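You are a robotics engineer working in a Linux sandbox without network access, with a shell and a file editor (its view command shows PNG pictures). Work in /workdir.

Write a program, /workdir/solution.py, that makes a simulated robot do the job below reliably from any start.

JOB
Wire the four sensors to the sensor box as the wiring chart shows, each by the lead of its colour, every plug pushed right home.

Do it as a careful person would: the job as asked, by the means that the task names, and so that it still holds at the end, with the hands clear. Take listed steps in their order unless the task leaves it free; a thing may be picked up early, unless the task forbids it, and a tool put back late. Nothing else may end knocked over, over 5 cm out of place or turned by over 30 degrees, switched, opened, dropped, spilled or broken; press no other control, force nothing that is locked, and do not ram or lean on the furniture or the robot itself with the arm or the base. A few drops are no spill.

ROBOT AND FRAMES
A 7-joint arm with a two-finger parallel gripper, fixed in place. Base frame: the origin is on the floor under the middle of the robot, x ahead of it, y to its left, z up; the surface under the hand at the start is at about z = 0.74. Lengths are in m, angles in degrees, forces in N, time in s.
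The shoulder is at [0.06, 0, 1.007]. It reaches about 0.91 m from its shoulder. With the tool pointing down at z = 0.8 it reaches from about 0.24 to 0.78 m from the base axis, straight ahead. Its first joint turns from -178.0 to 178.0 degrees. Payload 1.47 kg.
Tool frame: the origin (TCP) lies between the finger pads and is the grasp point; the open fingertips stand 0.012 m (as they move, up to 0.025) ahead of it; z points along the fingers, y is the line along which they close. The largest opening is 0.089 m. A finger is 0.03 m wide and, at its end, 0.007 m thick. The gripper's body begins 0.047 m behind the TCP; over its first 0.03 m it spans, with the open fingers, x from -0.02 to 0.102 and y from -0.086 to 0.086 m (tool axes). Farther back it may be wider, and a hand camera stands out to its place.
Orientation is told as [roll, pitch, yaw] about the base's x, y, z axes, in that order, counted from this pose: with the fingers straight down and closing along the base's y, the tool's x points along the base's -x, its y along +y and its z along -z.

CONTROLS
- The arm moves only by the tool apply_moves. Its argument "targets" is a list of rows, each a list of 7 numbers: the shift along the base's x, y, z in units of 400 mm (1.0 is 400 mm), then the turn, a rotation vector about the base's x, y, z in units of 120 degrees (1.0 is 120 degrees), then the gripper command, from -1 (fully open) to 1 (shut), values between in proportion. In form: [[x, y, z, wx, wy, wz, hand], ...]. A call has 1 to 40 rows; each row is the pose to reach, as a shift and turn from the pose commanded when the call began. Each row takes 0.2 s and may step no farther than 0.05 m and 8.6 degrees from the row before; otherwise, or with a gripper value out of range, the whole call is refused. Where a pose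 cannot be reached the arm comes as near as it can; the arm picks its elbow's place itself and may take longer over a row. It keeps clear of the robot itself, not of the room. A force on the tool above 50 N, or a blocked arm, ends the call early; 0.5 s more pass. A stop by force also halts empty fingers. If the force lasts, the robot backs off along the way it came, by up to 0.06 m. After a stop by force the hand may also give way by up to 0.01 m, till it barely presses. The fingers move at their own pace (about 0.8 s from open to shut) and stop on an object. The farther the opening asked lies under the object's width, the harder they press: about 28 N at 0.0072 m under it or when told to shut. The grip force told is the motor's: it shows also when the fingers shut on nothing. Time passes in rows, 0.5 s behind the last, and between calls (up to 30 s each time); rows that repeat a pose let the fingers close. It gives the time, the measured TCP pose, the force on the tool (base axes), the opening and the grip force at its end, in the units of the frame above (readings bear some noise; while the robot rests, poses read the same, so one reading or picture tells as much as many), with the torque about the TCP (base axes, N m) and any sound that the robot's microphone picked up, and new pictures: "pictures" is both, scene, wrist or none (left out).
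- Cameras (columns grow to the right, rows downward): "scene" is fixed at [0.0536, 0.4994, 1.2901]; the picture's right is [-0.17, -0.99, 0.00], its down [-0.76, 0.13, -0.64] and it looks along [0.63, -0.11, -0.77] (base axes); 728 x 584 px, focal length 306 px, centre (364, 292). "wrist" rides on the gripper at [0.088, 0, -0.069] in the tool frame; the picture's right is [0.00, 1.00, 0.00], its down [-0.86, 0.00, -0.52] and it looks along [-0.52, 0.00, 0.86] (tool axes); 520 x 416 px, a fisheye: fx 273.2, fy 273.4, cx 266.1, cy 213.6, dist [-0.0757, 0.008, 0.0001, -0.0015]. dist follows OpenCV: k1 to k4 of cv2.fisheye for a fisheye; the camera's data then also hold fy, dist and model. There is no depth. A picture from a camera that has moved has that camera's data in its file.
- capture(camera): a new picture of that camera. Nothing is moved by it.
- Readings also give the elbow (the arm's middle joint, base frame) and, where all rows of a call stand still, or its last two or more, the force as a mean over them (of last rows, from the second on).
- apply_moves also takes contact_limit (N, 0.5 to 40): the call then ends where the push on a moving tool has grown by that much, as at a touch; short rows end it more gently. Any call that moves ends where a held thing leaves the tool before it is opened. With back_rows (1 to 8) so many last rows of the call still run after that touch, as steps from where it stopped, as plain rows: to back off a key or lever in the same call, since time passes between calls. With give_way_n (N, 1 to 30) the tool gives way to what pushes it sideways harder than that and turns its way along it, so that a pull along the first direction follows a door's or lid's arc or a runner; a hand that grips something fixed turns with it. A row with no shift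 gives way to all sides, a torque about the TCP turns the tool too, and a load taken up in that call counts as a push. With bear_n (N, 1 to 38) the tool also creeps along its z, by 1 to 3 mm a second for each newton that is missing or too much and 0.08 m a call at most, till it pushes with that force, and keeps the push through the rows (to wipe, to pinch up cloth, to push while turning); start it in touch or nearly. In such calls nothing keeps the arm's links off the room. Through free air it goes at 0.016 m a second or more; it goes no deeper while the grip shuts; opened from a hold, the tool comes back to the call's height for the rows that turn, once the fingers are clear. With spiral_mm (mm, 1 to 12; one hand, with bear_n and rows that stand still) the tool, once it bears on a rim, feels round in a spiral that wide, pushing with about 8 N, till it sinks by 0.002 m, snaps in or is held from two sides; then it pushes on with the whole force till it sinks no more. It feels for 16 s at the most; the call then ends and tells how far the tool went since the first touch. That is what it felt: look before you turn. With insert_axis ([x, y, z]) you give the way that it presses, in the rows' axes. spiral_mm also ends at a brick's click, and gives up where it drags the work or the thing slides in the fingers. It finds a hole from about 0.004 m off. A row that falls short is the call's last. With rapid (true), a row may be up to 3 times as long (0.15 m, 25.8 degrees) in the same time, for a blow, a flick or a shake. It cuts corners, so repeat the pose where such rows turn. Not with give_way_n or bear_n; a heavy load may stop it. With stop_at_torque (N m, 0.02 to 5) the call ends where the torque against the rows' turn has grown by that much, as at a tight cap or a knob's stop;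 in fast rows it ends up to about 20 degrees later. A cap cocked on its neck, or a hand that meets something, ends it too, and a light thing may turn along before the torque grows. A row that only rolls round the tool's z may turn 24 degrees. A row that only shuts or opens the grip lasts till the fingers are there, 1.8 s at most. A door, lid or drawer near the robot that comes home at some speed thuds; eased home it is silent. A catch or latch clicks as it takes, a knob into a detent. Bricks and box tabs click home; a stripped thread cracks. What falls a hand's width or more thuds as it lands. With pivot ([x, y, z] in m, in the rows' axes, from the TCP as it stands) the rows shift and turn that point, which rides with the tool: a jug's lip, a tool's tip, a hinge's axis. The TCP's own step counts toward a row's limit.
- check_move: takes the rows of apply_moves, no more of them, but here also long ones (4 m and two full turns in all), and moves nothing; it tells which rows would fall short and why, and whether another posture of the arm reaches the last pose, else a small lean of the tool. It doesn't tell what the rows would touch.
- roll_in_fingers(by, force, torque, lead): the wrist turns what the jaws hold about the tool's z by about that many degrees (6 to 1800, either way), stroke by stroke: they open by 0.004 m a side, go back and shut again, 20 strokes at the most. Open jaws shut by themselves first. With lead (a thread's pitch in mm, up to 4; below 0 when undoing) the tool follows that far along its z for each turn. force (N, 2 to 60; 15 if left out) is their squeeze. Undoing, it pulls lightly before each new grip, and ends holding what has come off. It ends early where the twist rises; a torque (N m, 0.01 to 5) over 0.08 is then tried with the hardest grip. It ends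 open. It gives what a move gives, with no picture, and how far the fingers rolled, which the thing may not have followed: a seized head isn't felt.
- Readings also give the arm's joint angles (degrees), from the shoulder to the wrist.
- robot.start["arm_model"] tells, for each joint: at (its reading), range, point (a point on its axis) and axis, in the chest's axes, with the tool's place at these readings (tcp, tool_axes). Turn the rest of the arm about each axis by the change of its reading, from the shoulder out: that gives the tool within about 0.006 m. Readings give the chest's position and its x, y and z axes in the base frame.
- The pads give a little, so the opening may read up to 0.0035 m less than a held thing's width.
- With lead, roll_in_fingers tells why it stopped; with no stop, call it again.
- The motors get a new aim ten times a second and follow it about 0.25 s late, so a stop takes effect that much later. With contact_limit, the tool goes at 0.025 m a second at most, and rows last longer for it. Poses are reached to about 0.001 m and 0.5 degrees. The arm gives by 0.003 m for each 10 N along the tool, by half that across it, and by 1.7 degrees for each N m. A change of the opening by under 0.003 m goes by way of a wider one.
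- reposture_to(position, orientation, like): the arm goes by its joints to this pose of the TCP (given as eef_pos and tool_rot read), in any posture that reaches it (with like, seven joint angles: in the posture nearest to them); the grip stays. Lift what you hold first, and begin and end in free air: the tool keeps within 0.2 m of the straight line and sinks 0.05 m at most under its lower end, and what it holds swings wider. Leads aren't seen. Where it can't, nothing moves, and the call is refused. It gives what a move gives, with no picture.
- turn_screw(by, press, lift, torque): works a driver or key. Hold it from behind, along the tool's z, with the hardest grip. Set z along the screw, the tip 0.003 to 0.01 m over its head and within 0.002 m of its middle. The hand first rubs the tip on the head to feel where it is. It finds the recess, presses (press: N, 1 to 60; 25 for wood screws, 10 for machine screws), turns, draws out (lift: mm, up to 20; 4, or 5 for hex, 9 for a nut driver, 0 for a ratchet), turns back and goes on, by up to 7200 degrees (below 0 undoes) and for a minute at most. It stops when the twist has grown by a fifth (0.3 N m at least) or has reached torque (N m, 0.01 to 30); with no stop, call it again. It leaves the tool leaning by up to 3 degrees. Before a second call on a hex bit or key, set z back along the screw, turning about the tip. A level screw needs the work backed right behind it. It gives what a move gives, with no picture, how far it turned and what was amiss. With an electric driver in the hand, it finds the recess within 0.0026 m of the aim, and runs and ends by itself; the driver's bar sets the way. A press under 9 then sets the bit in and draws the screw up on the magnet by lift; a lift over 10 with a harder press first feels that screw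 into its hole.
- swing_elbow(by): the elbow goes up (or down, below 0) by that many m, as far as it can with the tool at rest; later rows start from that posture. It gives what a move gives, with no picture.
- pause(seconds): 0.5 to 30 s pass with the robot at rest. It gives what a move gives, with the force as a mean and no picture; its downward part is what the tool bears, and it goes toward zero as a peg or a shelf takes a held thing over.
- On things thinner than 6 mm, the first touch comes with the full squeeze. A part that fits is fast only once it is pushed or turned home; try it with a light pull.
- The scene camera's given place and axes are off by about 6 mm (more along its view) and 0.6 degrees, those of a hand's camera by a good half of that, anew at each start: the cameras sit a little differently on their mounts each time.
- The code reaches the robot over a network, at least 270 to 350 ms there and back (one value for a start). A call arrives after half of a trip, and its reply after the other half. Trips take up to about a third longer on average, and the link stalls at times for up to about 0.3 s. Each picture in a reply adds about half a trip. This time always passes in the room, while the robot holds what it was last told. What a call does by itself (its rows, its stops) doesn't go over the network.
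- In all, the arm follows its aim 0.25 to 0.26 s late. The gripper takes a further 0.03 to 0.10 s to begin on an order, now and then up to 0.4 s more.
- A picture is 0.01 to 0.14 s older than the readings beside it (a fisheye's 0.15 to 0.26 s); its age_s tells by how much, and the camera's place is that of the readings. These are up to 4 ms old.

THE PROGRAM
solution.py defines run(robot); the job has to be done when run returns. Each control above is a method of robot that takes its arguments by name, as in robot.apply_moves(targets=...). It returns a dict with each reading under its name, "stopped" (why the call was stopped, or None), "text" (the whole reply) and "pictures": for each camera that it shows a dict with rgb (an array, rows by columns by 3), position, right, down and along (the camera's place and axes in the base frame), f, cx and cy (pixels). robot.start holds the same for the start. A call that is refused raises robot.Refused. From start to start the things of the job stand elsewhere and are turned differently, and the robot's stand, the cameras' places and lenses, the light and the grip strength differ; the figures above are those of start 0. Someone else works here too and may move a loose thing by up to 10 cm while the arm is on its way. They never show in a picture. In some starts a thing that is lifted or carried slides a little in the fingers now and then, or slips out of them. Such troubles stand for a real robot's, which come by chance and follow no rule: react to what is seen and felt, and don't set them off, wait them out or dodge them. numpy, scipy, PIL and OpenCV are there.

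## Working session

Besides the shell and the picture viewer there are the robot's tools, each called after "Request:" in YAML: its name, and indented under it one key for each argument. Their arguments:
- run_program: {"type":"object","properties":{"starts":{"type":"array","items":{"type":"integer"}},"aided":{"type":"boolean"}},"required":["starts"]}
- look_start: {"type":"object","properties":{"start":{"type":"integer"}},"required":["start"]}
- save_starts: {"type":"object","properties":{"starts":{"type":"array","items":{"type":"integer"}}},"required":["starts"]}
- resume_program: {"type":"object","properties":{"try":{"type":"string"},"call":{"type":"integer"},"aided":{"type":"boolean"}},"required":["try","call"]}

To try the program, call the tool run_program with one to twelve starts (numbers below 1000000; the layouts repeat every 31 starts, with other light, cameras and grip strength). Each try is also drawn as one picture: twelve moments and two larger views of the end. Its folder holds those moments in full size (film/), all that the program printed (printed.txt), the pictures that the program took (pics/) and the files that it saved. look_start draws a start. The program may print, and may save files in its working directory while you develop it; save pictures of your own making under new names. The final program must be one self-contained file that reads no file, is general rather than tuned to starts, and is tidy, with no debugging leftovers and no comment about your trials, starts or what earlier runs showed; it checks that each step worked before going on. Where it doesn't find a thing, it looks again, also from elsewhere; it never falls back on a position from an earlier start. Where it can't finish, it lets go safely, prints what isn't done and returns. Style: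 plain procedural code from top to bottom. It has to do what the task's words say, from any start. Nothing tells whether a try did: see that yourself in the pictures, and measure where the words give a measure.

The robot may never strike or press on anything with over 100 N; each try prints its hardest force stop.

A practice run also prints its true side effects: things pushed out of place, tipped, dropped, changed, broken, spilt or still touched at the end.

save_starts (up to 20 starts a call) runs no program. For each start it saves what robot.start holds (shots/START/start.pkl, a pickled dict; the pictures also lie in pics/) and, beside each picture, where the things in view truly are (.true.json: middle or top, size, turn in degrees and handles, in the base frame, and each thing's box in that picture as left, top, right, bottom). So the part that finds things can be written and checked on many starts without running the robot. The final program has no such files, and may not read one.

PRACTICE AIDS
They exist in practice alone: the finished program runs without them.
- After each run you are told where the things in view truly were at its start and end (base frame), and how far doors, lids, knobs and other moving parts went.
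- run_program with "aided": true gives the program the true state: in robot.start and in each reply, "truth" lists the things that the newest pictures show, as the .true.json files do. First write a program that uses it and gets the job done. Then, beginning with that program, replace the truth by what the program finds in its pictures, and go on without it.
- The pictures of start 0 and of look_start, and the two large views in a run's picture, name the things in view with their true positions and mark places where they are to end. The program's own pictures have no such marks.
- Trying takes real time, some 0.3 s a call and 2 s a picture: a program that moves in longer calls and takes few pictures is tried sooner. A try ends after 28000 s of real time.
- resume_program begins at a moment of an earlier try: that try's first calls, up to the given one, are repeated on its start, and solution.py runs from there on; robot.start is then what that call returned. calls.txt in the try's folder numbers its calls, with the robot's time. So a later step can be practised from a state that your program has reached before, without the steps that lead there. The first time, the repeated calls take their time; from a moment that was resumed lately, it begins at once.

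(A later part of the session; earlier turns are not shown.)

Request:
run_program:
  starts: [2,5,10,11,12,13,14,15]

```text
start 2: the program ran to its end; ended at 771 s after 258 calls; force stops 0; side effects: none; picture: runs/015_start2/film.png
truly, at the start (base frame, m): green lead middle [0.701, 0.224, 0.743]; green plug middle [0.582, 0.247, 0.747], turned -100.0 degrees; green plug middle [0.589, 0.292, 0.747], turned 82.0 degrees; yellow lead middle [0.56, 0.181, 0.743]; yellow plug middle [0.442, 0.231, 0.747], turned 61.0 degrees; yellow plug middle [0.467, 0.269, 0.747], turned 57.0 degrees; purple lead middle [0.305, 0.43, 0.743]; purple plug middle [0.377, 0.325, 0.747], turned 46.0 degrees; purple plug middle [0.41, 0.357, 0.747], turned 47.0 degrees; orange lead middle [0.426, 0.467, 0.743]; orange plug middle [0.489, 0.356, 0.747], turned 42.0 degrees; orange plug middle [0.525, 0.385, 0.747], turned 41.0 degrees; blue case middle [0.785, 0.042, 0.748], turned -42.0 degrees
truly, at the end (base frame, m): green lead middle [0.4, 0.383, 0.756]; green plug middle [0.355, 0.555, 0.748], turned -174.0 degrees; green plug middle [0.565, 0.379, 0.779], turned 118.0 degrees; yellow lead middle [0.387, 0.383, 0.761]; yellow plug middle [0.444, 0.501, 0.78], turned -44.0 degrees; yellow plug middle [0.506, 0.439, 0.78], turned 136.0 degrees; purple lead middle [0.539, 0.232, 0.758]; purple plug middle [0.656, 0.288, 0.78], turned 113.0 degrees; purple plug middle [0.595, 0.35, 0.78], turned 137.0 degrees; orange lead middle [0.551, 0.244, 0.761]; orange plug middle [0.716, 0.229, 0.78], turned -3.0 degrees; orange plug middle [0.535, 0.409, 0.78], turned 138.0 degrees; blue case middle [0.785, 0.042, 0.748], turned -42.0 degrees; orange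 case middle [0.87, 0.127, 0.748], turned -49.0 degrees
truly, parts that move: brown mailer left inner wall turns from 90 (shut) to 0 (open) degrees: -0 at the start, -0 to -0 on the way, -0 at the end; brown mailer left wall top turns from 90 (shut) to 0 (open) degrees: -0 at the start, -0 to -0 on the way, -0 at the end
0 purple AIR [ -46. -188.    5.] -90 0.0 
   landing [ -89. -120.] 0.033
1 purple BOX 4 [ -92. -113.    5.] 52 0.0 
2 yellow BOX 1 [   4. -169.    7.] 101 0.0 
   landing [-251. -103.] 0.038
3 yellow FLOW [-271.  -95.    5.] 42 0.0 
4 orange TRAY [ 10. -89.   6.] -95 0.0 
   landing [ -14. -120.] 0.018
5 orange BOX 2 [ -28. -123.    7.] 54 0.0 
6 green BOX 3 [ 78. -77.   8.] 126 3.4 R
   landing [-228. -120.] 0.018
   peck 0 -2.9
7 Traceback (most recent call last):
  File "solution.py", line 1497, in run
    _real_run(rec)
    ~~~~~~~~~^^^^^
  File "solution.py", line 1479, in run
    wire_up(job)
    ~~~~~~~^^^^^
  File "solution.py", line 1463, in wire_up
    grip = choose_grip(job, scene)
  File "solution.py", line 1101, in choose_grip
    ranks = order_costs(job, {colour: points for colour, points in loose.items() if len(points)}, grips)
  File "solution.py", line 1091, in order_costs
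    costs[order[0]] = min(costs[order[0]], cost)
                                ~~~~~^^^
IndexError: tuple index out of range

cpu 45

start 5: the program ran to its end; ended at 1056 s after 354 calls; force stops 0; side effects: none; picture: runs/015_start5/film.png
truly, at the start (base frame, m): green lead middle [0.7, 0.196, 0.743]; green plug middle [0.583, 0.25, 0.747], turned -128.0 degrees; green plug middle [0.609, 0.288, 0.747], turned 56.0 degrees; yellow lead middle [0.62, 0.037, 0.742]; yellow plug middle [0.55, 0.145, 0.747], turned 22.0 degrees; yellow plug middle [0.593, 0.162, 0.747], turned 22.0 degrees; purple lead middle [0.333, 0.319, 0.742]; purple plug middle [0.44, 0.249, 0.747], turned -112.0 degrees; purple plug middle [0.458, 0.292, 0.747], turned -112.0 degrees; orange lead middle [0.398, 0.454, 0.743]; orange plug middle [0.484, 0.359, 0.747], turned 55.0 degrees; orange plug middle [0.512, 0.396, 0.747], turned 53.0 degrees
truly, at the end (base frame, m): green lead middle [0.435, 0.357, 0.767]; green plug middle [0.419, 0.525, 0.78], turned -44.0 degrees; green plug middle [0.6, 0.344, 0.78], turned 132.0 degrees; yellow lead middle [0.453, 0.327, 0.763]; yellow plug middle [0.48, 0.464, 0.78], turned -47.0 degrees; yellow plug middle [0.541, 0.404, 0.78], turned -43.0 degrees; purple lead middle [0.567, 0.192, 0.759]; purple plug middle [0.703, 0.209, 0.748], turned -54.0 degrees; purple plug middle [0.63, 0.315, 0.78], turned -40.0 degrees; orange lead middle [0.587, 0.208, 0.758]; orange plug middle [0.751, 0.193, 0.779], turned 142.0 degrees; orange plug middle [0.571, 0.374, 0.78], turned 174.0 degrees; blue case middle [0.82, 0.007, 0.748], turned -42.0 degrees; orange case middle [0.905, 0.092, 0.748], turned -49.0 degrees
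truly, parts that move: brown mailer left inner wall turns from 90 (shut) to 0 (open) degrees: -0 at the start, -0 to -0 on the way, -0 at the end
0 yellow FLOW [ 102. -182.    6.] 67 0.0 
   landing [ 23. -72.] 0.034
1 yellow BOX 1 [ 17. -67.   5.] -25 0.0 
   nose (-0.02, -0.03, 0.01) [-0.1 -1.7 -0. ]
2 orange TRAY [-46. -85.   6.] -82 3.1 
   short 0.0066
3 orange BOX 2 [-52. -39.   5.] -82 4.9 R
   short 0.0172
4 cable orange [-123.  -94.    5.] 0.027 0.6
   aside [130. -46.   0.] 0
   held back
5 orange TRAY [ 88. -99.   7.] -65 3.4 R
   landing [  16. -120.] 0.035
   peck 0 -1.2
6 press [2] [(-4.1, 0.66)]
   press 2 5.6 False
7 orange BOX 2 [   7. -120.    7.] 57 0.0 
8 green DOOR [ 47. -93.   7.] 99 0.0 
   landing [-170.  -36.] 0.003
9 green BOX 3 [-184.  -26.    7.] -4 1.0 
10 purple AIR [  -3. -171.    7.] -62 4.7 
   short 0.0045
11 cable purple [ -94. -219.    4.] 0.045 0.9
   aside [124. 101.   0.] 0
12 purple BOX 4 [ 79. -33.   5.] -30 2.5 
   short 0.0062
13 cable purple [ -67. -120.    3.] 0.12 3.9
   aside [ 31. -19.   0.] 0
14 purple BOX 4 [108. -55.   6.] -59 1.5 
   landing [178. -36.] 0.037
15 Traceback (most recent call last):
  File "solution.py", line 1497, in run
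    _real_run(rec)
    ~~~~~~~~~^^^^^
  File "solution.py", line 1479, in run
    wire_up(job)
    ~~~~~~~^^^^^
  File "solution.py", line 1463, in wire_up
    grip = choose_grip(job, scene)
  File "solution.py", line 1101, in choose_grip
    ranks = order_costs(job, {colour: points for colour, points in loose.items() if len(points)}, grips)
  File "solution.py", line 1091, in order_costs
    costs[order[0]] = min(costs[order[0]], cost)
                                ~~~~~^^^
IndexError: tuple index out of range

cpu 92

start 10: the program ran to its end; ended at 892 s after 278 calls; force stops 0; side effects: none; picture: runs/015_start10/film.png
truly, at the start (base frame, m): green lead middle [0.593, 0.262, 0.743]; green plug middle [0.503, 0.354, 0.747], turned -149.0 degrees; green plug middle [0.541, 0.379, 0.747], turned 36.0 degrees; yellow lead middle [0.566, 0.128, 0.743]; yellow plug middle [0.461, 0.203, 0.747], turned 48.0 degrees; yellow plug middle [0.494, 0.235, 0.747], turned 45.0 degrees; purple lead middle [0.374, 0.425, 0.743]; purple plug middle [0.392, 0.298, 0.747], turned 20.0 degrees; purple plug middle [0.436, 0.313, 0.747], turned 25.0 degrees; orange lead middle [0.334, 0.588, 0.743]; orange plug middle [0.374, 0.469, 0.747], turned -150.0 degrees; orange plug middle [0.416, 0.488, 0.747], turned 25.0 degrees
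truly, at the end (base frame, m): green lead middle [0.364, 0.428, 0.765]; green plug middle [0.349, 0.596, 0.78], turned 89.0 degrees; green plug middle [0.529, 0.415, 0.78], turned -41.0 degrees; yellow lead middle [0.353, 0.417, 0.759]; yellow plug middle [0.409, 0.536, 0.78], turned -43.0 degrees; yellow plug middle [0.47, 0.474, 0.78], turned 68.0 degrees; purple lead middle [0.526, 0.22, 0.753]; purple plug middle [0.621, 0.324, 0.78], turned 35.0 degrees; purple plug middle [0.544, 0.334, 0.748], turned 146.0 degrees; orange lead middle [0.519, 0.28, 0.768]; orange plug middle [0.5, 0.445, 0.78], turned 135.0 degrees; orange plug middle [0.681, 0.264, 0.781], turned 136.0 degrees; blue case middle [0.75, 0.078, 0.748], turned -42.0 degrees; orange case middle [0.834, 0.163, 0.748], turned -49.0 degrees
truly, parts that move: brown mailer left inner wall turns from 90 (shut) to 0 (open) degrees: -0 at the start, -0 to -0 on the way, -0 at the end; brown mailer left wall top turns from 90 (shut) to 0 (open) degrees: -0 at the start, -0 to -0 on the way, -0 at the end
0 orange TRAY [-102.  -98.    7.] -111 2.4 
   short 0.0043
1 yellow BOX 1 [  96. -169.    8.] 89 0.0 
   landing [-261. -103.] 0.037
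   nose (-0.02, -0.03, 0.01) [-0.6  2.  -0.2]
2 yellow FLOW [-249.  -85.    7.] 39 0.0 
3 green DOOR [ 19. -74.   7.] 79 0.0 
   landing [-72. -72.] 0.002
4 cable green [-102. -124.    6.] 0.034 0.3
   aside [100.  -5.   0.] 0
5 green BOX 3 [ 50. -65.   7.] -46 0.0 
6 cable orange [-301.  -44.    3.] 0.155 5.4
   aside [202. -48.   0.] 0
7 orange BOX 2 [  39. -164.    4.] -140 2.4 R
   landing [142. -72.] 0.04
8 orange TRAY [125. -87.   8.] -45 0.0 
   peck 0 2.2
9 purple AIR [   9. -182.    7.] -103 0.0 
   landing [ 75. -36.] 0.034
10 Traceback (most recent call last):
  File "solution.py", line 1497, in run
    _real_run(rec)
    ~~~~~~~~~^^^^^
  File "solution.py", line 1479, in run
    wire_up(job)
    ~~~~~~~^^^^^
  File "solution.py", line 1463, in wire_up
    grip = choose_grip(job, scene)
  File "solution.py", line 1101, in choose_grip
    ranks = order_costs(job, {colour: points for colour, points in loose.items() if len(points)}, grips)
  File "solution.py", line 1091, in order_costs
    costs[order[0]] = min(costs[order[0]], cost)
                                ~~~~~^^^
IndexError: tuple index out of range

cpu 74

start 11: the program ran to its end; ended at 755 s after 236 calls; force stops 0; side effects: none; picture: runs/015_start11/film.png
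truly, at the start (base frame, m): green lead middle [0.594, 0.324, 0.743]; green plug middle [0.478, 0.367, 0.747], turned -115.0 degrees; green plug middle [0.496, 0.409, 0.747], turned 67.0 degrees; yellow lead middle [0.538, 0.218, 0.743]; yellow plug middle [0.429, 0.285, 0.747], turned 52.0 degrees; yellow plug middle [0.46, 0.319, 0.747], turned 49.0 degrees; purple lead middle [0.15, 0.551, 0.743]; purple plug middle [0.245, 0.466, 0.747], turned 59.0 degrees; purple plug middle [0.269, 0.505, 0.747], turned -123.0 degrees; orange lead middle [0.317, 0.524, 0.743]; orange plug middle [0.386, 0.416, 0.747], turned 45.0 degrees; orange plug middle [0.419, 0.447, 0.747], turned 44.0 degrees
truly, at the end (base frame, m): green lead middle [0.326, 0.466, 0.766]; green plug middle [0.314, 0.631, 0.78], turned -21.0 degrees; green plug middle [0.494, 0.45, 0.78], turned 141.0 degrees; yellow lead middle [0.315, 0.455, 0.76]; yellow plug middle [0.373, 0.571, 0.78], turned -32.0 degrees; yellow plug middle [0.435, 0.51, 0.78], turned 133.0 degrees; purple lead middle [0.504, 0.23, 0.752]; purple plug middle [0.585, 0.359, 0.779], turned 153.0 degrees; purple plug middle [0.431, 0.329, 0.748], turned 178.0 degrees; orange lead middle [0.48, 0.315, 0.759]; orange plug middle [0.645, 0.299, 0.779], turned -107.0 degrees; orange plug middle [0.465, 0.48, 0.78], turned 133.0 degrees; blue case middle [0.714, 0.113, 0.748], turned -42.0 degrees; orange case middle [0.799, 0.198, 0.748], turned -49.0 degrees
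truly, parts that move: brown mailer left inner wall turns from 90 (shut) to 0 (open) degrees: -0 at the start, -0 to -0 on the way, -0 at the end; brown mailer left wall top turns from 90 (shut) to 0 (open) degrees: -0 at the start, -0 to -0 on the way, -0 at the end
0 yellow FLOW [  64. -181.    7.] 93 0.0 
   landing [  89. -120.] 0.034
1 yellow BOX 1 [  83. -109.    6.] -50 0.0 
2 orange TRAY [  -6. -119.    6.] -92 0.0 
   landing [  66. -120.] 0.035
3 orange BOX 2 [  64. -104.    7.] 45 0.0 
4 green DOOR [ 43. -97.   7.] 112 0.0 
   landing [-87. -59.] 0.01
5 cable green [-186. -199.   27.] 0.053 1.4
   aside [113.  17.   0.] -50
6 green BOX 3 [  33. -187.    6.] -87 0.0 
7 purple AIR [-140. -176.    7.] -77 1.4 
   landing [ 75. -36.] 0.034
   nose (0, 0, 0) [-2.7  0.6 -1. ]
   peck 0 -1.2
8 Traceback (most recent call last):
  File "solution.py", line 1497, in run
    _real_run(rec)
    ~~~~~~~~~^^^^^
  File "solution.py", line 1479, in run
    wire_up(job)
    ~~~~~~~^^^^^
  File "solution.py", line 1463, in wire_up
    grip = choose_grip(job, scene)
  File "solution.py", line 1101, in choose_grip
    ranks = order_costs(job, {colour: points for colour, points in loose.items() if len(points)}, grips)
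  File "solution.py", line 1091, in order_costs
    costs[order[0]] = min(costs[order[0]], cost)
                                ~~~~~^^^
IndexError: tuple index out of range

cpu 60

start 12: the program ran to its end; ended at 705 s after 217 calls; force stops 0; side effects: none; picture: runs/015_start12/film.png
truly, at the start (base frame, m): green lead middle [0.636, 0.116, 0.743]; green plug middle [0.562, 0.221, 0.747], turned -158.0 degrees; green plug middle [0.603, 0.241, 0.747], turned 27.0 degrees; yellow lead middle [0.616, 0.015, 0.743]; yellow plug middle [0.527, 0.108, 0.747], turned 38.0 degrees; yellow plug middle [0.566, 0.133, 0.747], turned 35.0 degrees; purple lead middle [0.311, 0.49, 0.743]; purple plug middle [0.384, 0.385, 0.747], turned -136.0 degrees; purple plug middle [0.416, 0.417, 0.747], turned -136.0 degrees; orange lead middle [0.359, 0.337, 0.743]; orange plug middle [0.459, 0.257, 0.747], turned 64.0 degrees; orange plug middle [0.481, 0.297, 0.747], turned 62.0 degrees
truly, at the end (base frame, m): green lead middle [0.303, 0.362, 0.753]; green plug middle [0.384, 0.49, 0.781], turned -60.0 degrees; green plug middle [0.435, 0.346, 0.748], turned -78.0 degrees; yellow lead middle [0.386, 0.314, 0.759]; yellow plug middle [0.444, 0.43, 0.78], turned 133.0 degrees; yellow plug middle [0.506, 0.368, 0.78], turned 134.0 degrees; purple lead middle [0.539, 0.161, 0.764]; purple plug middle [0.656, 0.218, 0.78], turned -51.0 degrees; purple plug middle [0.594, 0.279, 0.781], turned 117.0 degrees; orange lead middle [0.55, 0.173, 0.76]; orange plug middle [0.716, 0.158, 0.78], turned -89.0 degrees; orange plug middle [0.535, 0.339, 0.78], turned 132.0 degrees; blue case middle [0.785, -0.028, 0.748], turned -42.0 degrees; orange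 case middle [0.87, 0.057, 0.748], turned -49.0 degrees
truly, parts that move: brown mailer left inner wall turns from 90 (shut) to 0 (open) degrees: -0 at the start, -0 to -0 on the way, -0 at the end; brown mailer left wall top turns from 90 (shut) to 0 (open) degrees: -0 at the start, -0 to -0 on the way, -0 at the end
0 yellow FLOW [ 110. -180.    8.] 79 0.0 
   landing [  89. -120.] 0.032
1 yellow BOX 1 [  95. -116.    7.] -55 0.0 
2 orange TRAY [   8. -120.    7.] -73 0.0 
   landing [  37. -103.] 0.037
3 orange BOX 2 [ 15. -79.   7.] 42 0.0 
4 purple AIR [-144. -126.    4.] -101 0.0 
   landing [ 27. -72.] 0.018
   nose (0, 0, 0) [-2.1 -0.1 -0.7]
5 purple BOX 4 [ 28. -60.   7.] 23 1.0 
6 green DOOR [ 56. -72.   7.] 71 1.1 
   landing [-82. -72.] 0.011
7 Traceback (most recent call last):
  File "solution.py", line 1497, in run
    _real_run(rec)
    ~~~~~~~~~^^^^^
  File "solution.py", line 1479, in run
    wire_up(job)
    ~~~~~~~^^^^^
  File "solution.py", line 1463, in wire_up
    grip = choose_grip(job, scene)
  File "solution.py", line 1101, in choose_grip
    ranks = order_costs(job, {colour: points for colour, points in loose.items() if len(points)}, grips)
  File "solution.py", line 1091, in order_costs
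    costs[order[0]] = min(costs[order[0]], cost)
                                ~~~~~^^^
IndexError: tuple index out of range

cpu 53

start 13: the program ran to its end; ended at 835 s after 255 calls; force stops 0; side effects: none; picture: runs/015_start13/film.png
truly, at the start (base frame, m): green lead middle [0.619, 0.086, 0.743]; green plug middle [0.526, 0.174, 0.747], turned -147.0 degrees; green plug middle [0.563, 0.201, 0.747], turned 38.0 degrees; yellow lead middle [0.526, 0.028, 0.743]; yellow plug middle [0.433, 0.116, 0.747], turned 40.0 degrees; yellow plug middle [0.471, 0.143, 0.747], turned 37.0 degrees; purple lead middle [0.29, 0.308, 0.743]; purple plug middle [0.341, 0.192, 0.747], turned 35.0 degrees; purple plug middle [0.38, 0.217, 0.747], turned -148.0 degrees; orange lead middle [0.254, 0.443, 0.743]; orange plug middle [0.327, 0.339, 0.747], turned 45.0 degrees; orange plug middle [0.353, 0.364, 0.747], turned 43.0 degrees
truly, at the end (base frame, m): green lead middle [0.236, 0.346, 0.753]; green plug middle [0.313, 0.49, 0.78], turned 139.0 degrees; green plug middle [0.374, 0.274, 0.748], turned 89.0 degrees; yellow lead middle [0.305, 0.328, 0.768]; yellow plug middle [0.373, 0.429, 0.78], turned 127.0 degrees; yellow plug middle [0.433, 0.368, 0.779], turned 123.0 degrees; purple lead middle [0.466, 0.162, 0.761]; purple plug middle [0.585, 0.218, 0.78], turned 93.0 degrees; purple plug middle [0.524, 0.279, 0.78], turned 138.0 degrees; orange lead middle [0.493, 0.188, 0.763]; orange plug middle [0.465, 0.339, 0.78], turned -43.0 degrees; orange plug middle [0.645, 0.158, 0.779], turned -58.0 degrees; blue case middle [0.714, -0.028, 0.748], turned -42.0 degrees; orange case middle [0.799, 0.057, 0.748], turned -49.0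 degrees
truly, parts that move: brown mailer left inner wall turns from 90 (shut) to 0 (open) degrees: -0 at the start, -0 to -0 on the way, -0 at the end; brown mailer left wall top turns from 90 (shut) to 0 (open) degrees: -0 at the start, -0 to -0 on the way, -0 at the end
0 yellow FLOW [  88. -192.    7.] 81 0.0 
   landing [ 13. -72.] 0.04
1 yellow BOX 1 [ 20. -79.   6.] -36 0.0 
   peck 0 2.2
2 orange BOX 2 [-91. -78.   6.] -93 3.6 R
   landing [ 84. -36.] 0.036
   carry stopped stopped in row 10: the force on the tool changed by as much as was asked; the commanded pose now lies on the row's line, as far along as the tool got [-127. -103.  235.]
   aside [144.  -2.   0.] 0
   held back
3 orange TRAY [ -79. -109.   33.] -70 0.2 
   landing [ 49. -87.] 0.038
   peck 0 -1.2
4 orange BOX 2 [ 57. -75.   7.] 60 0.0 
5 purple AIR [  22. -213.    6.] -102 0.0 
   landing [ -49. -120.] 0.031
6 purple BOX 4 [ -53. -111.    7.] 50 0.0 
7 cable green [ 233. -105.    3.] 0.07 2.0
   aside [-145.  -65.    0.] 0
8 green DOOR [ -31. -145.    6.] 77 0.0 
   landing [  -6. -120.] 0.026
9 Traceback (most recent call last):
  File "solution.py", line 1497, in run
    _real_run(rec)
    ~~~~~~~~~^^^^^
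  File "solution.py", line 1479, in run
    wire_up(job)
    ~~~~~~~^^^^^
  File "solution.py", line 1463, in wire_up
    grip = choose_grip(job, scene)
  File "solution.py", line 1101, in choose_grip
    ranks = order_costs(job, {colour: points for colour, points in loose.items() if len(points)}, grips)
  File "solution.py", line 1091, in order_costs
    costs[order[0]] = min(costs[order[0]], cost)
                                ~~~~~^^^
IndexError: tuple index out of range

cpu 63

start 14: the program ran to its end; ended at 877 s after 283 calls; force stops 0; side effects: none; picture: runs/015_start14/film.png
truly, at the start (base frame, m): green lead middle [0.583, 0.2, 0.747]; green plug middle [0.497, 0.293, 0.747], turned 46.0 degrees; green plug middle [0.54, 0.312, 0.748], turned -16.0 degrees; yellow lead middle [0.516, 0.169, 0.743]; yellow plug middle [0.4, 0.225, 0.747], turned 60.0 degrees; yellow plug middle [0.424, 0.255, 0.747], turned 57.0 degrees; purple lead middle [0.301, 0.408, 0.743]; purple plug middle [0.412, 0.344, 0.747], turned 72.0 degrees; purple plug middle [0.428, 0.387, 0.747], turned 73.0 degrees; orange lead middle [0.184, 0.527, 0.743]; orange plug middle [0.292, 0.459, 0.747], turned 71.0 degrees; orange plug middle [0.309, 0.502, 0.747], turned 69.0 degrees
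truly, at the end (base frame, m): green lead middle [0.308, 0.447, 0.771]; green plug middle [0.278, 0.596, 0.78], turned -49.0 degrees; green plug middle [0.459, 0.415, 0.78], turned -41.0 degrees; yellow lead middle [0.287, 0.415, 0.76]; yellow plug middle [0.338, 0.536, 0.78], turned -31.0 degrees; yellow plug middle [0.4, 0.474, 0.78], turned -45.0 degrees; purple lead middle [0.445, 0.23, 0.753]; purple plug middle [0.55, 0.324, 0.781], turned 121.0 degrees; purple plug middle [0.468, 0.347, 0.748], turned 144.0 degrees; orange lead middle [0.436, 0.289, 0.767]; orange plug middle [0.609, 0.264, 0.78], turned -45.0 degrees; orange plug middle [0.428, 0.443, 0.781], turned 21.0 degrees; blue case middle [0.679, 0.078, 0.748], turned -42.0 degrees; orange case middle [0.764, 0.163, 0.748], turned -49.0 degrees
truly, parts that move: brown mailer left inner wall turns from 90 (shut) to 0 (open) degrees: -0 at the start, -0 to -0 on the way, -0 at the end; brown mailer left wall top turns from 90 (shut) to 0 (open) degrees: -0 at the start, -0 to -0 on the way, -0 at the end
0 orange BOX 2 [-122.  -50.    6.] -66 0.0 
   landing [145. -87.] 0.022
1 orange TRAY [176. -79.   6.] -42 1.0 
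   peck 0 -1.2
2 cable yellow [ 178. -173.    4.] 0.037 0.8
   aside [-120.  -19.    0.] 0
3 yellow FLOW [ -33. -195.    6.] 92 0.0 
   landing [-85. -36.] 0.02
4 yellow BOX 1 [-118.  -30.    7.] 0 1.0 
5 green DOOR [108. -77.   8.] 92 0.0 
   landing [-87. -59.] 0.014
6 green BOX 3 [-73. -62.   6.] -44 1.1 
7 purple AIR [ 62. -87.   6.] -65 4.1 R
   landing [ 75. -36.] 0.034
   carry stopped stopped in row 7: the force on the tool changed by as much as was asked; the commanded pose now lies on the row's line, as far along as the tool got [  31. -108.  169.]
   aside [55.  8.  0.] 0
   held back
8 purple AIR [ 61. -77.   6.] -43 0.7 
   landing [ 75. -36.] 0.034
   carry stopped stopped in row 8: the force on the tool changed by as much as was asked; the commanded pose now lies on the row's line, as far along as the tool got [  38. -105.  178.]
   aside [49. -1.  0.] -25
   held back
9 purple AIR [ 61. -72.   6.] -34 1.1 
   landing [ 75. -36.] 0.034
   peck 0 2.2
10 Traceback (most recent call last):
  File "solution.py", line 1497, in run
    _real_run(rec)
    ~~~~~~~~~^^^^^
  File "solution.py", line 1479, in run
    wire_up(job)
    ~~~~~~~^^^^^
  File "solution.py", line 1463, in wire_up
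    grip = choose_grip(job, scene)
  File "solution.py", line 1101, in choose_grip
    ranks = order_costs(job, {colour: points for colour, points in loose.items() if len(points)}, grips)
  File "solution.py", line 1091, in order_costs
    costs[order[0]] = min(costs[order[0]], cost)
                                ~~~~~^^^
IndexError: tuple index out of range

cpu 56

start 15: the program ran to its end; ended at 909 s after 325 calls; force stops 0; side effects: none; picture: runs/015_start15/film.png
truly, at the start (base frame, m): green lead middle [0.541, 0.33, 0.744]; green plug middle [0.46, 0.401, 0.747], turned -121.0 degrees; green plug middle [0.483, 0.441, 0.747], turned 60.0 degrees; yellow lead middle [0.56, 0.266, 0.743]; yellow plug middle [0.433, 0.278, 0.747], turned 81.0 degrees; yellow plug middle [0.445, 0.322, 0.748], turned -14.0 degrees; purple lead middle [0.174, 0.51, 0.743]; purple plug middle [0.27, 0.424, 0.747], turned 60.0 degrees; purple plug middle [0.294, 0.463, 0.747], turned 61.0 degrees; orange lead middle [0.232, 0.572, 0.743]; orange plug middle [0.344, 0.51, 0.747], turned 73.0 degrees; orange plug middle [0.359, 0.553, 0.747], turned 72.0 degrees
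truly, at the end (base frame, m): green lead middle [0.186, 0.565, 0.754]; green plug middle [0.278, 0.667, 0.78], turned -54.0 degrees; green plug middle [0.313, 0.523, 0.748], turned 128.0 degrees; yellow lead middle [0.281, 0.49, 0.757]; yellow plug middle [0.338, 0.607, 0.78], turned -6.0 degrees; yellow plug middle [0.399, 0.545, 0.78], turned -39.0 degrees; purple lead middle [0.44, 0.33, 0.767]; purple plug middle [0.549, 0.394, 0.78], turned 114.0 degrees; purple plug middle [0.488, 0.455, 0.78], turned 133.0 degrees; orange lead middle [0.443, 0.347, 0.779]; orange plug middle [0.61, 0.335, 0.781], turned -2.0 degrees; orange plug middle [0.43, 0.515, 0.78], turned -4.0 degrees; blue case middle [0.679, 0.148, 0.748], turned -42.0 degrees; orange case middle [0.764, 0.233, 0.748], turned -49.0 degrees
truly, parts that move: brown mailer left inner wall turns from 90 (shut) to 0 (open) degrees: -0 at the start, -0 to -0 on the way, -0 at the end; brown mailer left wall top turns from 90 (shut) to 0 (open) degrees: -0 at the start, -0 to -0 on the way, -0 at the end
0 purple AIR [ -44. -187.    6.] -76 0.0 
   landing [-13. -72.] 0.04
1 purple BOX 4 [ 10. -55.   7.] 21 0.0 
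2 green DOOR [ 56. -82.   7.] 105 0.0 
   short 0.0151
3 orange TRAY [-54. -69.   6.] -63 0.0 
   landing [ -14. -120.] 0.026
4 orange BOX 2 [ -19. -115.    6.] 47 0.0 
   no nose 0.0147
   no hole [ 0.  -3.9 -5. ]
   aside [  2. -17.   0.] 0
5 orange BOX 2 [-36. -61.   6.] 43 0.0 
6 yellow BOX 1 [ 103. -155.    7.] 119 4.5 R
   landing [-226.  -72.] 0.04
   carry stopped stopped in row 7: the force on the tool changed by as much as was asked; the commanded pose now lies on the row's line, as far along as the tool got [ 135. -119.  165.]
   aside [-142.  -70.    0.] 0
   held back
7 yellow BOX 1 [  74. -191.   32.] 133 0.2 
   landing [-226.  -72.] 0.04
8 yellow FLOW [-221.  -42.    7.] 21 0.0 
9 green DOOR [  30. -203.    7.] 129 2.7 
   landing [-82. -72.] 0.014
10 Traceback (most recent call last):
  File "solution.py", line 1497, in run
    _real_run(rec)
    ~~~~~~~~~^^^^^
  File "solution.py", line 1479, in run
    wire_up(job)
    ~~~~~~~^^^^^
  File "solution.py", line 1463, in wire_up
    grip = choose_grip(job, scene)
  File "solution.py", line 1101, in choose_grip
    ranks = order_costs(job, {colour: points for colour, points in loose.items() if len(points)}, grips)
  File "solution.py", line 1091, in order_costs
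    costs[order[0]] = min(costs[order[0]], cost)
                                ~~~~~^^^
IndexError: tuple index out of range

cpu 59
```

```bash
cd /workdir && cat src/30_camera.py src/40_row.py
```

```text
# ---------------------------------------------------------------- pictures

def with_mount(view, mount):
    """The view with its camera shifted and turned on the mount by these six numbers."""
    axes = view.given_axes @ Rotation.from_rotvec(mount[3:]).as_matrix()
    return SimpleNamespace(**{**vars(view), "place": view.given_place + view.given_axes @ mount[:3], "axes": axes})


def latest_view(job):
    """The hand camera's picture in the last reply, with the calibrated camera."""
    picture = job.reading["pictures"]["wrist"]
    place, axes = tool_pose(job)
    u, _, v = np.linalg.svd(np.column_stack([picture["right"], picture["down"], picture["along"]]))
    view = SimpleNamespace(rgb=np.asarray(picture["rgb"]), tool_place=place, tool_axes=axes,
                           opening=job.reading["gripper_width"], given_place=place + axes @ CAMERA, given_axes=u @ v,
                           focal=np.array([picture["f"], picture.get("fy", picture["f"])]),
                           centre=np.array([picture["cx"], picture["cy"]]), dist=np.array(picture["dist"]))
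    return with_mount(view, job.mount)


def capture(job):
    job.reading = {**job.reading, **job.robot.capture(camera="wrist")}
    return latest_view(job)


def camera_pose(place, axes):
    """The tool pose that puts the camera at this place."""
    return np.asarray(place, float) - axes @ CAMERA, axes


def look_from(job, place, axes, via=()):
    """Take a picture with the camera at this place."""
    if not move(job, [*via, camera_pose(place, axes)], hold=3, pictures="wrist"):
        return capture(job)
    return latest_view(job)


def project(view, points):
    """Pixels of points in the fisheye picture; points behind it land far outside."""
    local = (np.asarray(points) - view.place) @ view.axes
    radius = np.hypot(local[..., 0], local[..., 1]) + 1e-12
    angle = np.arctan2(radius, local[..., 2])
    square, k = angle * angle, view.dist
    bent = angle * (1 + square * (k[0] + square * (k[1] + square * (k[2] + square * k[3]))))
    return view.centre + view.focal * local[..., :2] * (np.where(angle < 1.35, bent, 9.0) / radius)[..., None]


def rays(view, pixels):
    """Unit vectors from the camera through pixels."""
    flat = (np.asarray(pixels, float) - view.centre) / view.focal
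    bent = np.linalg.norm(flat, axis=-1, keepdims=True) + 1e-12
    angle, k = bent, view.dist
    for _ in range(8):
        square = angle * angle
        angle = bent / (1 + square * (k[0] + square * (k[1] + square * (k[2] + square * k[3]))))
    return np.concatenate([np.sin(angle) * flat / bent, np.cos(angle)], -1) @ view.axes.T


def at_height(view, pixels, z):
    """Where the rays through pixels meet a horizontal plane."""
    ray = rays(view, pixels)
    return view.place + ray * (z - view.place[2]) / np.minimum(ray[..., 2:], -1e-3)


def sample(image, pixels):
    """Interpolated values of an image at an array of pixels; zero outside."""
    flat = np.asarray(pixels, np.float32).reshape(-1, 2)
    padded = np.pad(flat, ((0, -len(flat) % 1024), (0, 0))).reshape(-1, 1024, 2)
    values = cv2.remap(np.asarray(image, np.float32), padded, None, cv2.INTER_LINEAR)
    return values.reshape(-1, *image.shape[2:])[:len(flat)].reshape(*pixels.shape[:-1], *image.shape[2:])


def plane_points(corner, across, down, columns, rows):
    """A grid of points laid out like a picture."""
    column, line = np.meshgrid(np.arange(columns), np.arange(rows))
    return np.asarray(corner) + column[..., None] * np.asarray(across) + line[..., None] * np.asarray(down)


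def hand_blocks(opening):
    """Blocks in the tool frame that hold the nearly shut gripper and its camera."""
    half, wide = opening / 2, FINGER_HALF_WIDTH
    blocks = [((-0.025, -0.060, -0.100), (0.025, 0.060, -0.047)), ((-0.042, -0.055, -0.200), (0.042, 0.055, -0.100)),
              ((0.025, -0.030, -0.100), (0.102, 0.030, -0.047))]
    for top, end, thickness in ((0.004, FINGER_END, 0.007), (-0.015, 0.004, 0.012), (-0.028, -0.015, 0.024),
                                (-0.047, -0.028, 0.048)):
        blocks += [((-wide, half, top), (wide, half + thickness, end)),
                   ((-wide, -half - thickness, top), (wide, -half, end))]
    return blocks


def outline(view, shapes, grow=0):
    """A mask of the picture's parts covered by convex shapes, each given by points."""
    mask = np.zeros(view.rgb.shape[:2], np.uint8)
    for points in shapes:
        spread = points[:, None] + (points[None] - points[:, None]) * np.linspace(0, 1, 5)[:, None, None, None]
        pixels = project(view, spread.reshape(-1, 3))
        pixels = pixels[np.abs(pixels - view.centre).max(-1) < 600]
        if len(pixels) > 2:
            cv2.fillConvexPoly(mask, cv2.convexHull(pixels.round().astype(np.int32)), 1)
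    return cv2.dilate(mask, np.ones((2 * grow + 1, 2 * grow + 1), np.uint8)) > 0


def clear_of_hand(view):
    """The pixels inside the lens's circle that the hand does not cover."""
    height, width = view.rgb.shape[:2]
    line, column = np.mgrid[:height, :width]
    inside = np.hypot(column - view.centre[0], line - view.centre[1]) < 0.96 * view.focal[0]
    hand = [view.tool_place + block_corners(*block) @ view.tool_axes.T for block in hand_blocks(view.opening)[3:]]
    return inside & (line < 0.88 * height) & ~outline(view, hand, grow=3)


def chroma(relative):
    """Hue in degrees and strength of colours given relative to the bench's colour."""
    red, green, blue = np.moveaxis(relative, -1, 0)
    a, b = (2 * red - green - blue) / np.sqrt(6), (green - blue) / np.sqrt(2)
    return np.degrees(np.arctan2(b, a)), np.hypot(a, b) / (relative.mean(-1) + 0.12)


def add_colours(view, bench_rgb):
    """Give the view its brightness relative to the bench and, for each lead, how much each pixel shows it."""
    view.relative = view.rgb.astype(np.float32) / np.asarray(bench_rgb, np.float32)
    view.bright = view.relative.mean(-1)
    view.hue, view.strength = chroma(cv2.GaussianBlur(view.relative, (0, 0), 0.6))
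    view.shows = {}
    for colour, (rgb, tolerance) in LEADS.items():
        hue, strength = chroma(np.array(rgb) / BENCH_RGB)
        likeness = np.clip((tolerance - np.abs(wrap(view.hue - hue))) / 5 + 0.5, 0, 1)
        view.shows[colour] = (likeness * np.minimum(view.strength / strength, 1.2)).astype(np.float32)
    return view


def middle_colour(view):
    """The commonest colour in the free middle of the picture, which is the bench in an overview."""
    height, width = view.rgb.shape[:2]
    pixels = view.rgb[height // 6:height * 5 // 9, width // 4:width * 3 // 4].reshape(-1, 3)
    return np.median(pixels[pixels.sum(1) >= np.percentile(pixels.sum(1), 40)], axis=0) + 1



def on_bench(row, points):
    """Which points lie over the part of the bench in front of the devices."""
    local = to_row(row, points)
    return (np.abs(local[..., 0] - 0.02) < 0.29) & (np.abs(local[..., 1] + 0.135) < 0.125)


def colour_view(job, view):
    """Add colours to the view, taking the bench in it as the standard."""
    view.seen = clear_of_hand(view)
    pixels = np.argwhere(view.seen[::4, ::4]) * 4
    pixels = pixels[on_bench(job.row, at_height(view, pixels[:, ::-1], BENCH_Z))]
    if len(pixels) > 300:
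        colours = view.rgb[pixels[:, 0], pixels[:, 1]]
        job.bench_rgb = np.median(colours[colours.sum(1) >= np.percentile(colours.sum(1), 40)], axis=0) + 1
    return add_colours(view, job.bench_rgb)

# ------------------------------------------------------ the row of devices

def bearing_of_leads(job):
    """The direction from the base in which the first picture shows lead colours; else the hand's."""
    view = latest_view(job)
    add_colours(view, middle_colour(view))
    line, column = np.nonzero(np.maximum(view.shows["green"], view.shows["purple"]) * (view.bright > 0.3) > 0.6)
    points = at_height(view, np.column_stack([column, line]), BENCH_Z)
    points = points[np.hypot(points[:, 0], points[:, 1]) < 1.2]
    return heading_of(np.median(points, axis=0) if len(points) > 30 else view.tool_place)


def guess_row(view, bearing):
    """The row's rough pose from the devices' colours, or None."""
    seen = clear_of_hand(view)
    red = (np.abs(wrap(view.hue - 2)) < 14) & (view.strength > 0.35)
    blue = (np.abs(wrap(view.hue + 133)) < 18) & (view.strength > 0.4)
    dark = (view.bright < 0.8) & ~red & ~blue
    bench = (view.bright > 0.72) & (view.strength < 0.1)
    parts = [(red, -0.235, 0.020, 0.048), (blue, -0.150, 0.020, 0.048), (dark, 0.0, 0.085, 0.058),
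             (dark, 0.150, 0.020, 0.048)]
    probes = []
    for mask, middle, half, depth in parts:
        spread = middle + np.linspace(-half, half, 5)
        probes.append((mask, 0.078, [(s, d) for s in spread for d in (0.002, depth)]))
        probes.append((mask, 0.012, [(s, 0.0) for s in spread]))
    probes.append((bench, 0.0, [(s, -0.010) for s in np.linspace(-0.25, 0.25, 21)]))
    cell, half = 0.003, 200
    corner = view.place * [1, 1, 0] + 0.15 * level(bearing) - [half * cell, half * cell, 0]
    grid = plane_points(corner, [0, cell, 0], [cell, 0, 0], 2 * half, 2 * half)
    maps = [sample(mask & seen, project(view, grid + (BENCH_Z + z) * UP)) for mask, z, _ in probes]
    best_score, best = 0.62 * len(probes), None
    for heading in bearing + np.arange(-50, 51, 2.0):
        axes, score = make_row(corner, heading).axes[:2, :2], 0
        for values, (_, _, spots) in zip(maps, probes):
            for i, j in (np.array(spots) @ axes.T / cell).round().astype(int):
                score = score + values[90 + i:310 + i, 90 + j:310 + j] / len(spots)
        i, j = np.unravel_index(score.argmax(), score.shape)
        if score[i, j] > best_score:
            best_score, best = score[i, j], make_row(grid[90 + i, 90 + j] + BENCH_Z * UP, heading)
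    return best


def face_picture(view, row, middle, half_width, half_height, cell):
    """The picture laid onto the upright plane through a point, with the points that its pixels show."""
    columns, lines, right = int(half_width / cell), int(half_height / cell), row.axes[:, 0]
    points = plane_points(middle + cell * (lines * UP - columns * right), cell * right, -cell * UP,
                          2 * columns + 1, 2 * lines + 1)
    return sample(view.rgb, project(view, points)), points


def ring_response(picture, cell):
    """How much each place of a face picture looks like a socket: a bright ring round a dark hole."""
    size = int(0.011 / cell)
    radius = np.hypot(*np.mgrid[-size:size + 1, -size:size + 1]) * cell
    pattern = np.exp(-((radius - 0.0084) / 0.0011) ** 2) - 0.7 * (radius < 0.0042)
    grey = np.log(picture.mean(-1) + 10).astype(np.float32)
    grey += np.random.default_rng(0).normal(0, 0.02, grey.shape).astype(np.float32)
    return np.pad(cv2.matchTemplate(grey, pattern.astype(np.float32), cv2.TM_CCOEFF_NORMED), size)


def align_row(view, row):
    """The row's pose from the eight sockets in a picture from in front, or None."""
    cell = 0.0005
    picture, points = face_picture(view, row, from_row(row, [0, 0, SOCKET_HEIGHT]), 0.31, 0.045, cell)
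    response = cv2.dilate(ring_response(picture, cell), np.ones((5, 5), np.uint8))
    best_score, best = 0.3, None
    for turn in np.arange(-6, 6.1, 0.5):
        for depth in np.arange(-0.02, 0.021, 0.002):
            tried = make_row(from_row(row, [0, depth, 0]), row.heading + turn)
            slide, lift = np.meshgrid(np.arange(-0.02, 0.021, 0.001), np.arange(-0.012, 0.013, 0.002))
            local = np.stack(np.broadcast_arrays(slide[..., None] + SOCKET_PLACES, 0.0,
                                                 lift[..., None] + SOCKET_HEIGHT), -1)
            eye, ray = to_row(row, view.place), (from_row(tried, local) - view.place) @ row.axes
            on_plane = eye - ray * eye[1] / ray[..., 1:2] - to_row(row, points[0, 0])
            score = sample(response, on_plane[..., ::2] * [1, -1] / cell).mean(-1) - 3 * np.abs(lift)
            k = np.unravel_index(score.argmax(), score.shape)
            if score[k] > best_score:
                best_score, best = score[k], make_row(from_row(tried, [slide[k], 0, lift[k]]), tried.heading)
    return best


def find_ring(view, row, expected, reach):
    """The pixel of the socket's middle near the expected point, or None."""
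    sight = view.place - expected
    if np.linalg.norm(sight) > 0.27 or -unit(sight) @ row.axes[:, 1] < 0.33:
        return None
    cell = 0.00025
    picture, points = face_picture(view, row, expected, 0.0125 + reach, 0.0125 + reach, cell)
    response = ring_response(picture, cell)
    line, column = np.unravel_index(response.argmax(), response.shape)
    around = points[max(line - 44, 0):line + 45:11, max(column - 44, 0):column + 45:11]
    if response[line, column] < 0.35 or sample(view.seen, project(view, around)).min() < 1:
        return None
    grey = np.log(picture.mean(-1) + 10)
    grey = ndimage.gaussian_filter(grey, 1) - ndimage.gaussian_filter(grey, 12)
    radii, angles = np.arange(4, 42)[:, None], np.arange(48) * np.pi / 24

    def asymmetry(middle):
        circles = ndimage.map_coordinates(grey, [line + middle[1] + radii * np.sin(angles),
                                                 column + middle[0] + radii * np.cos(angles)], order=1, mode="nearest")
        return (circles - circles.mean(1, keepdims=True)).ravel()

    across, down = least_squares(asymmetry, [0.1, 0.1], loss="soft_l1", f_scale=0.05, max_nfev=20).x
    return project(view, points[line, column] + cell * (across * row.axes[:, 0] - down * UP))


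def adjust(views, row, mount, sockets, reach):
    """Fit the camera's mount, the row and its sockets to the rings seen; also gives the error in pixels."""
    sightings = []
    for index, view in enumerate(views):
        for socket, point in enumerate(sockets):
            pixel = find_ring(with_mount(view, mount), row, point, reach)
            if pixel is not None:
                sightings.append((index, socket, pixel))
    if len(sightings) < 20 or len({socket for _, socket, _ in sightings}) < 8:
        return row, mount, sockets, np.inf
    drawing = np.column_stack([SOCKET_PLACES, np.zeros(8), np.full(8, SOCKET_HEIGHT)])

    def unpack(x):
        fitted = make_row(x[6:9], np.degrees(x[9]))
        return fitted, x[:6], from_row(fitted, drawing + x[10:].reshape(8, 3))

    def errors(x):
        points, cameras = unpack(x)[2], [with_mount(view, x[:6]) for view in views]
        misses = [project(cameras[index], points[socket]) - pixel for index, socket, pixel in sightings]
        return np.concatenate([*misses, x[:3] * 0.2 / 0.006, x[3:6] * 0.2 / 0.007, x[10:] * 0.2 / 0.0003])

    first = np.concatenate([mount, row.origin, [np.radians(row.heading)], np.zeros(24)])
    fit = least_squares(errors, first, loss="soft_l1", f_scale=0.3, x_scale=0.001)
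    return *unpack(fit.x), float(np.median(np.linalg.norm(fit.fun[:2 * len(sightings)].reshape(-1, 2), axis=1)))


def look_at_row(job, place, turn, lean):
    """A picture from a place in row coordinates, the hand turned against the row by so much."""
    return colour_view(job, look_from(job, from_row(job.row, place), hand_axes(job.row.heading + turn, lean)))


def find_row(job):
    """Look round for the row of devices and leave its pose in job.row."""
    first = bearing_of_leads(job)
    job.opening = WORK_OPENING
    for turn in (0, 20, -20, 45, -45, 75, -75, 110, -110):
        bearing = first + turn
        pose = camera_pose(0.50 * level(bearing) + (BENCH_Z + 0.41) * UP, hand_axes(bearing, 42))
        if not reposture(job, *pose):
            continue
        set_opening(job, WORK_OPENING, rows=4, pictures="wrist")
        view = latest_view(job)
        job.bench_rgb = middle_colour(view)
        job.row = guess_row(add_colours(view, job.bench_rgb), bearing)
        if job.row is not None:
            return
    raise GiveUp("the sensors and the box were not found")


def survey_sockets(job):
    """Measure the sockets and the camera's mount; gives the pictures taken."""
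    for height in (0.20, 0.18, 0.22):
        front = look_at_row(job, (0, -0.17, height), 0, 50)
        row = align_row(front, job.row)
        if row is None:
            continue
        job.row = row
        views = [front] + [look_at_row(job, place, turn, lean) for place, turn, lean in (
            ((-0.17, -0.10, 0.16), 0, 40), ((-0.13, -0.07, 0.15), 0, 22), ((-0.10, -0.11, 0.15), -60, 15),
            ((0.00, -0.08, 0.15), 0, 22), ((0.10, -0.11, 0.15), 60, 15), ((0.18, -0.07, 0.15), 0, 22),
            ((0.15, -0.11, 0.17), 0, 45))]
        mount = job.mount
        sockets = from_row(row, [(s, 0, SOCKET_HEIGHT) for s in SOCKET_PLACES])
        for reach in (0.014, 0.004):
            row, mount, sockets, error = adjust(views, row, mount, sockets, reach)
        if error < 0.7:
            job.row, job.mount, job.sockets = row, mount, sockets
            return [with_mount(view, mount) for view in views]
    raise GiveUp("the sockets could not be measured")
```

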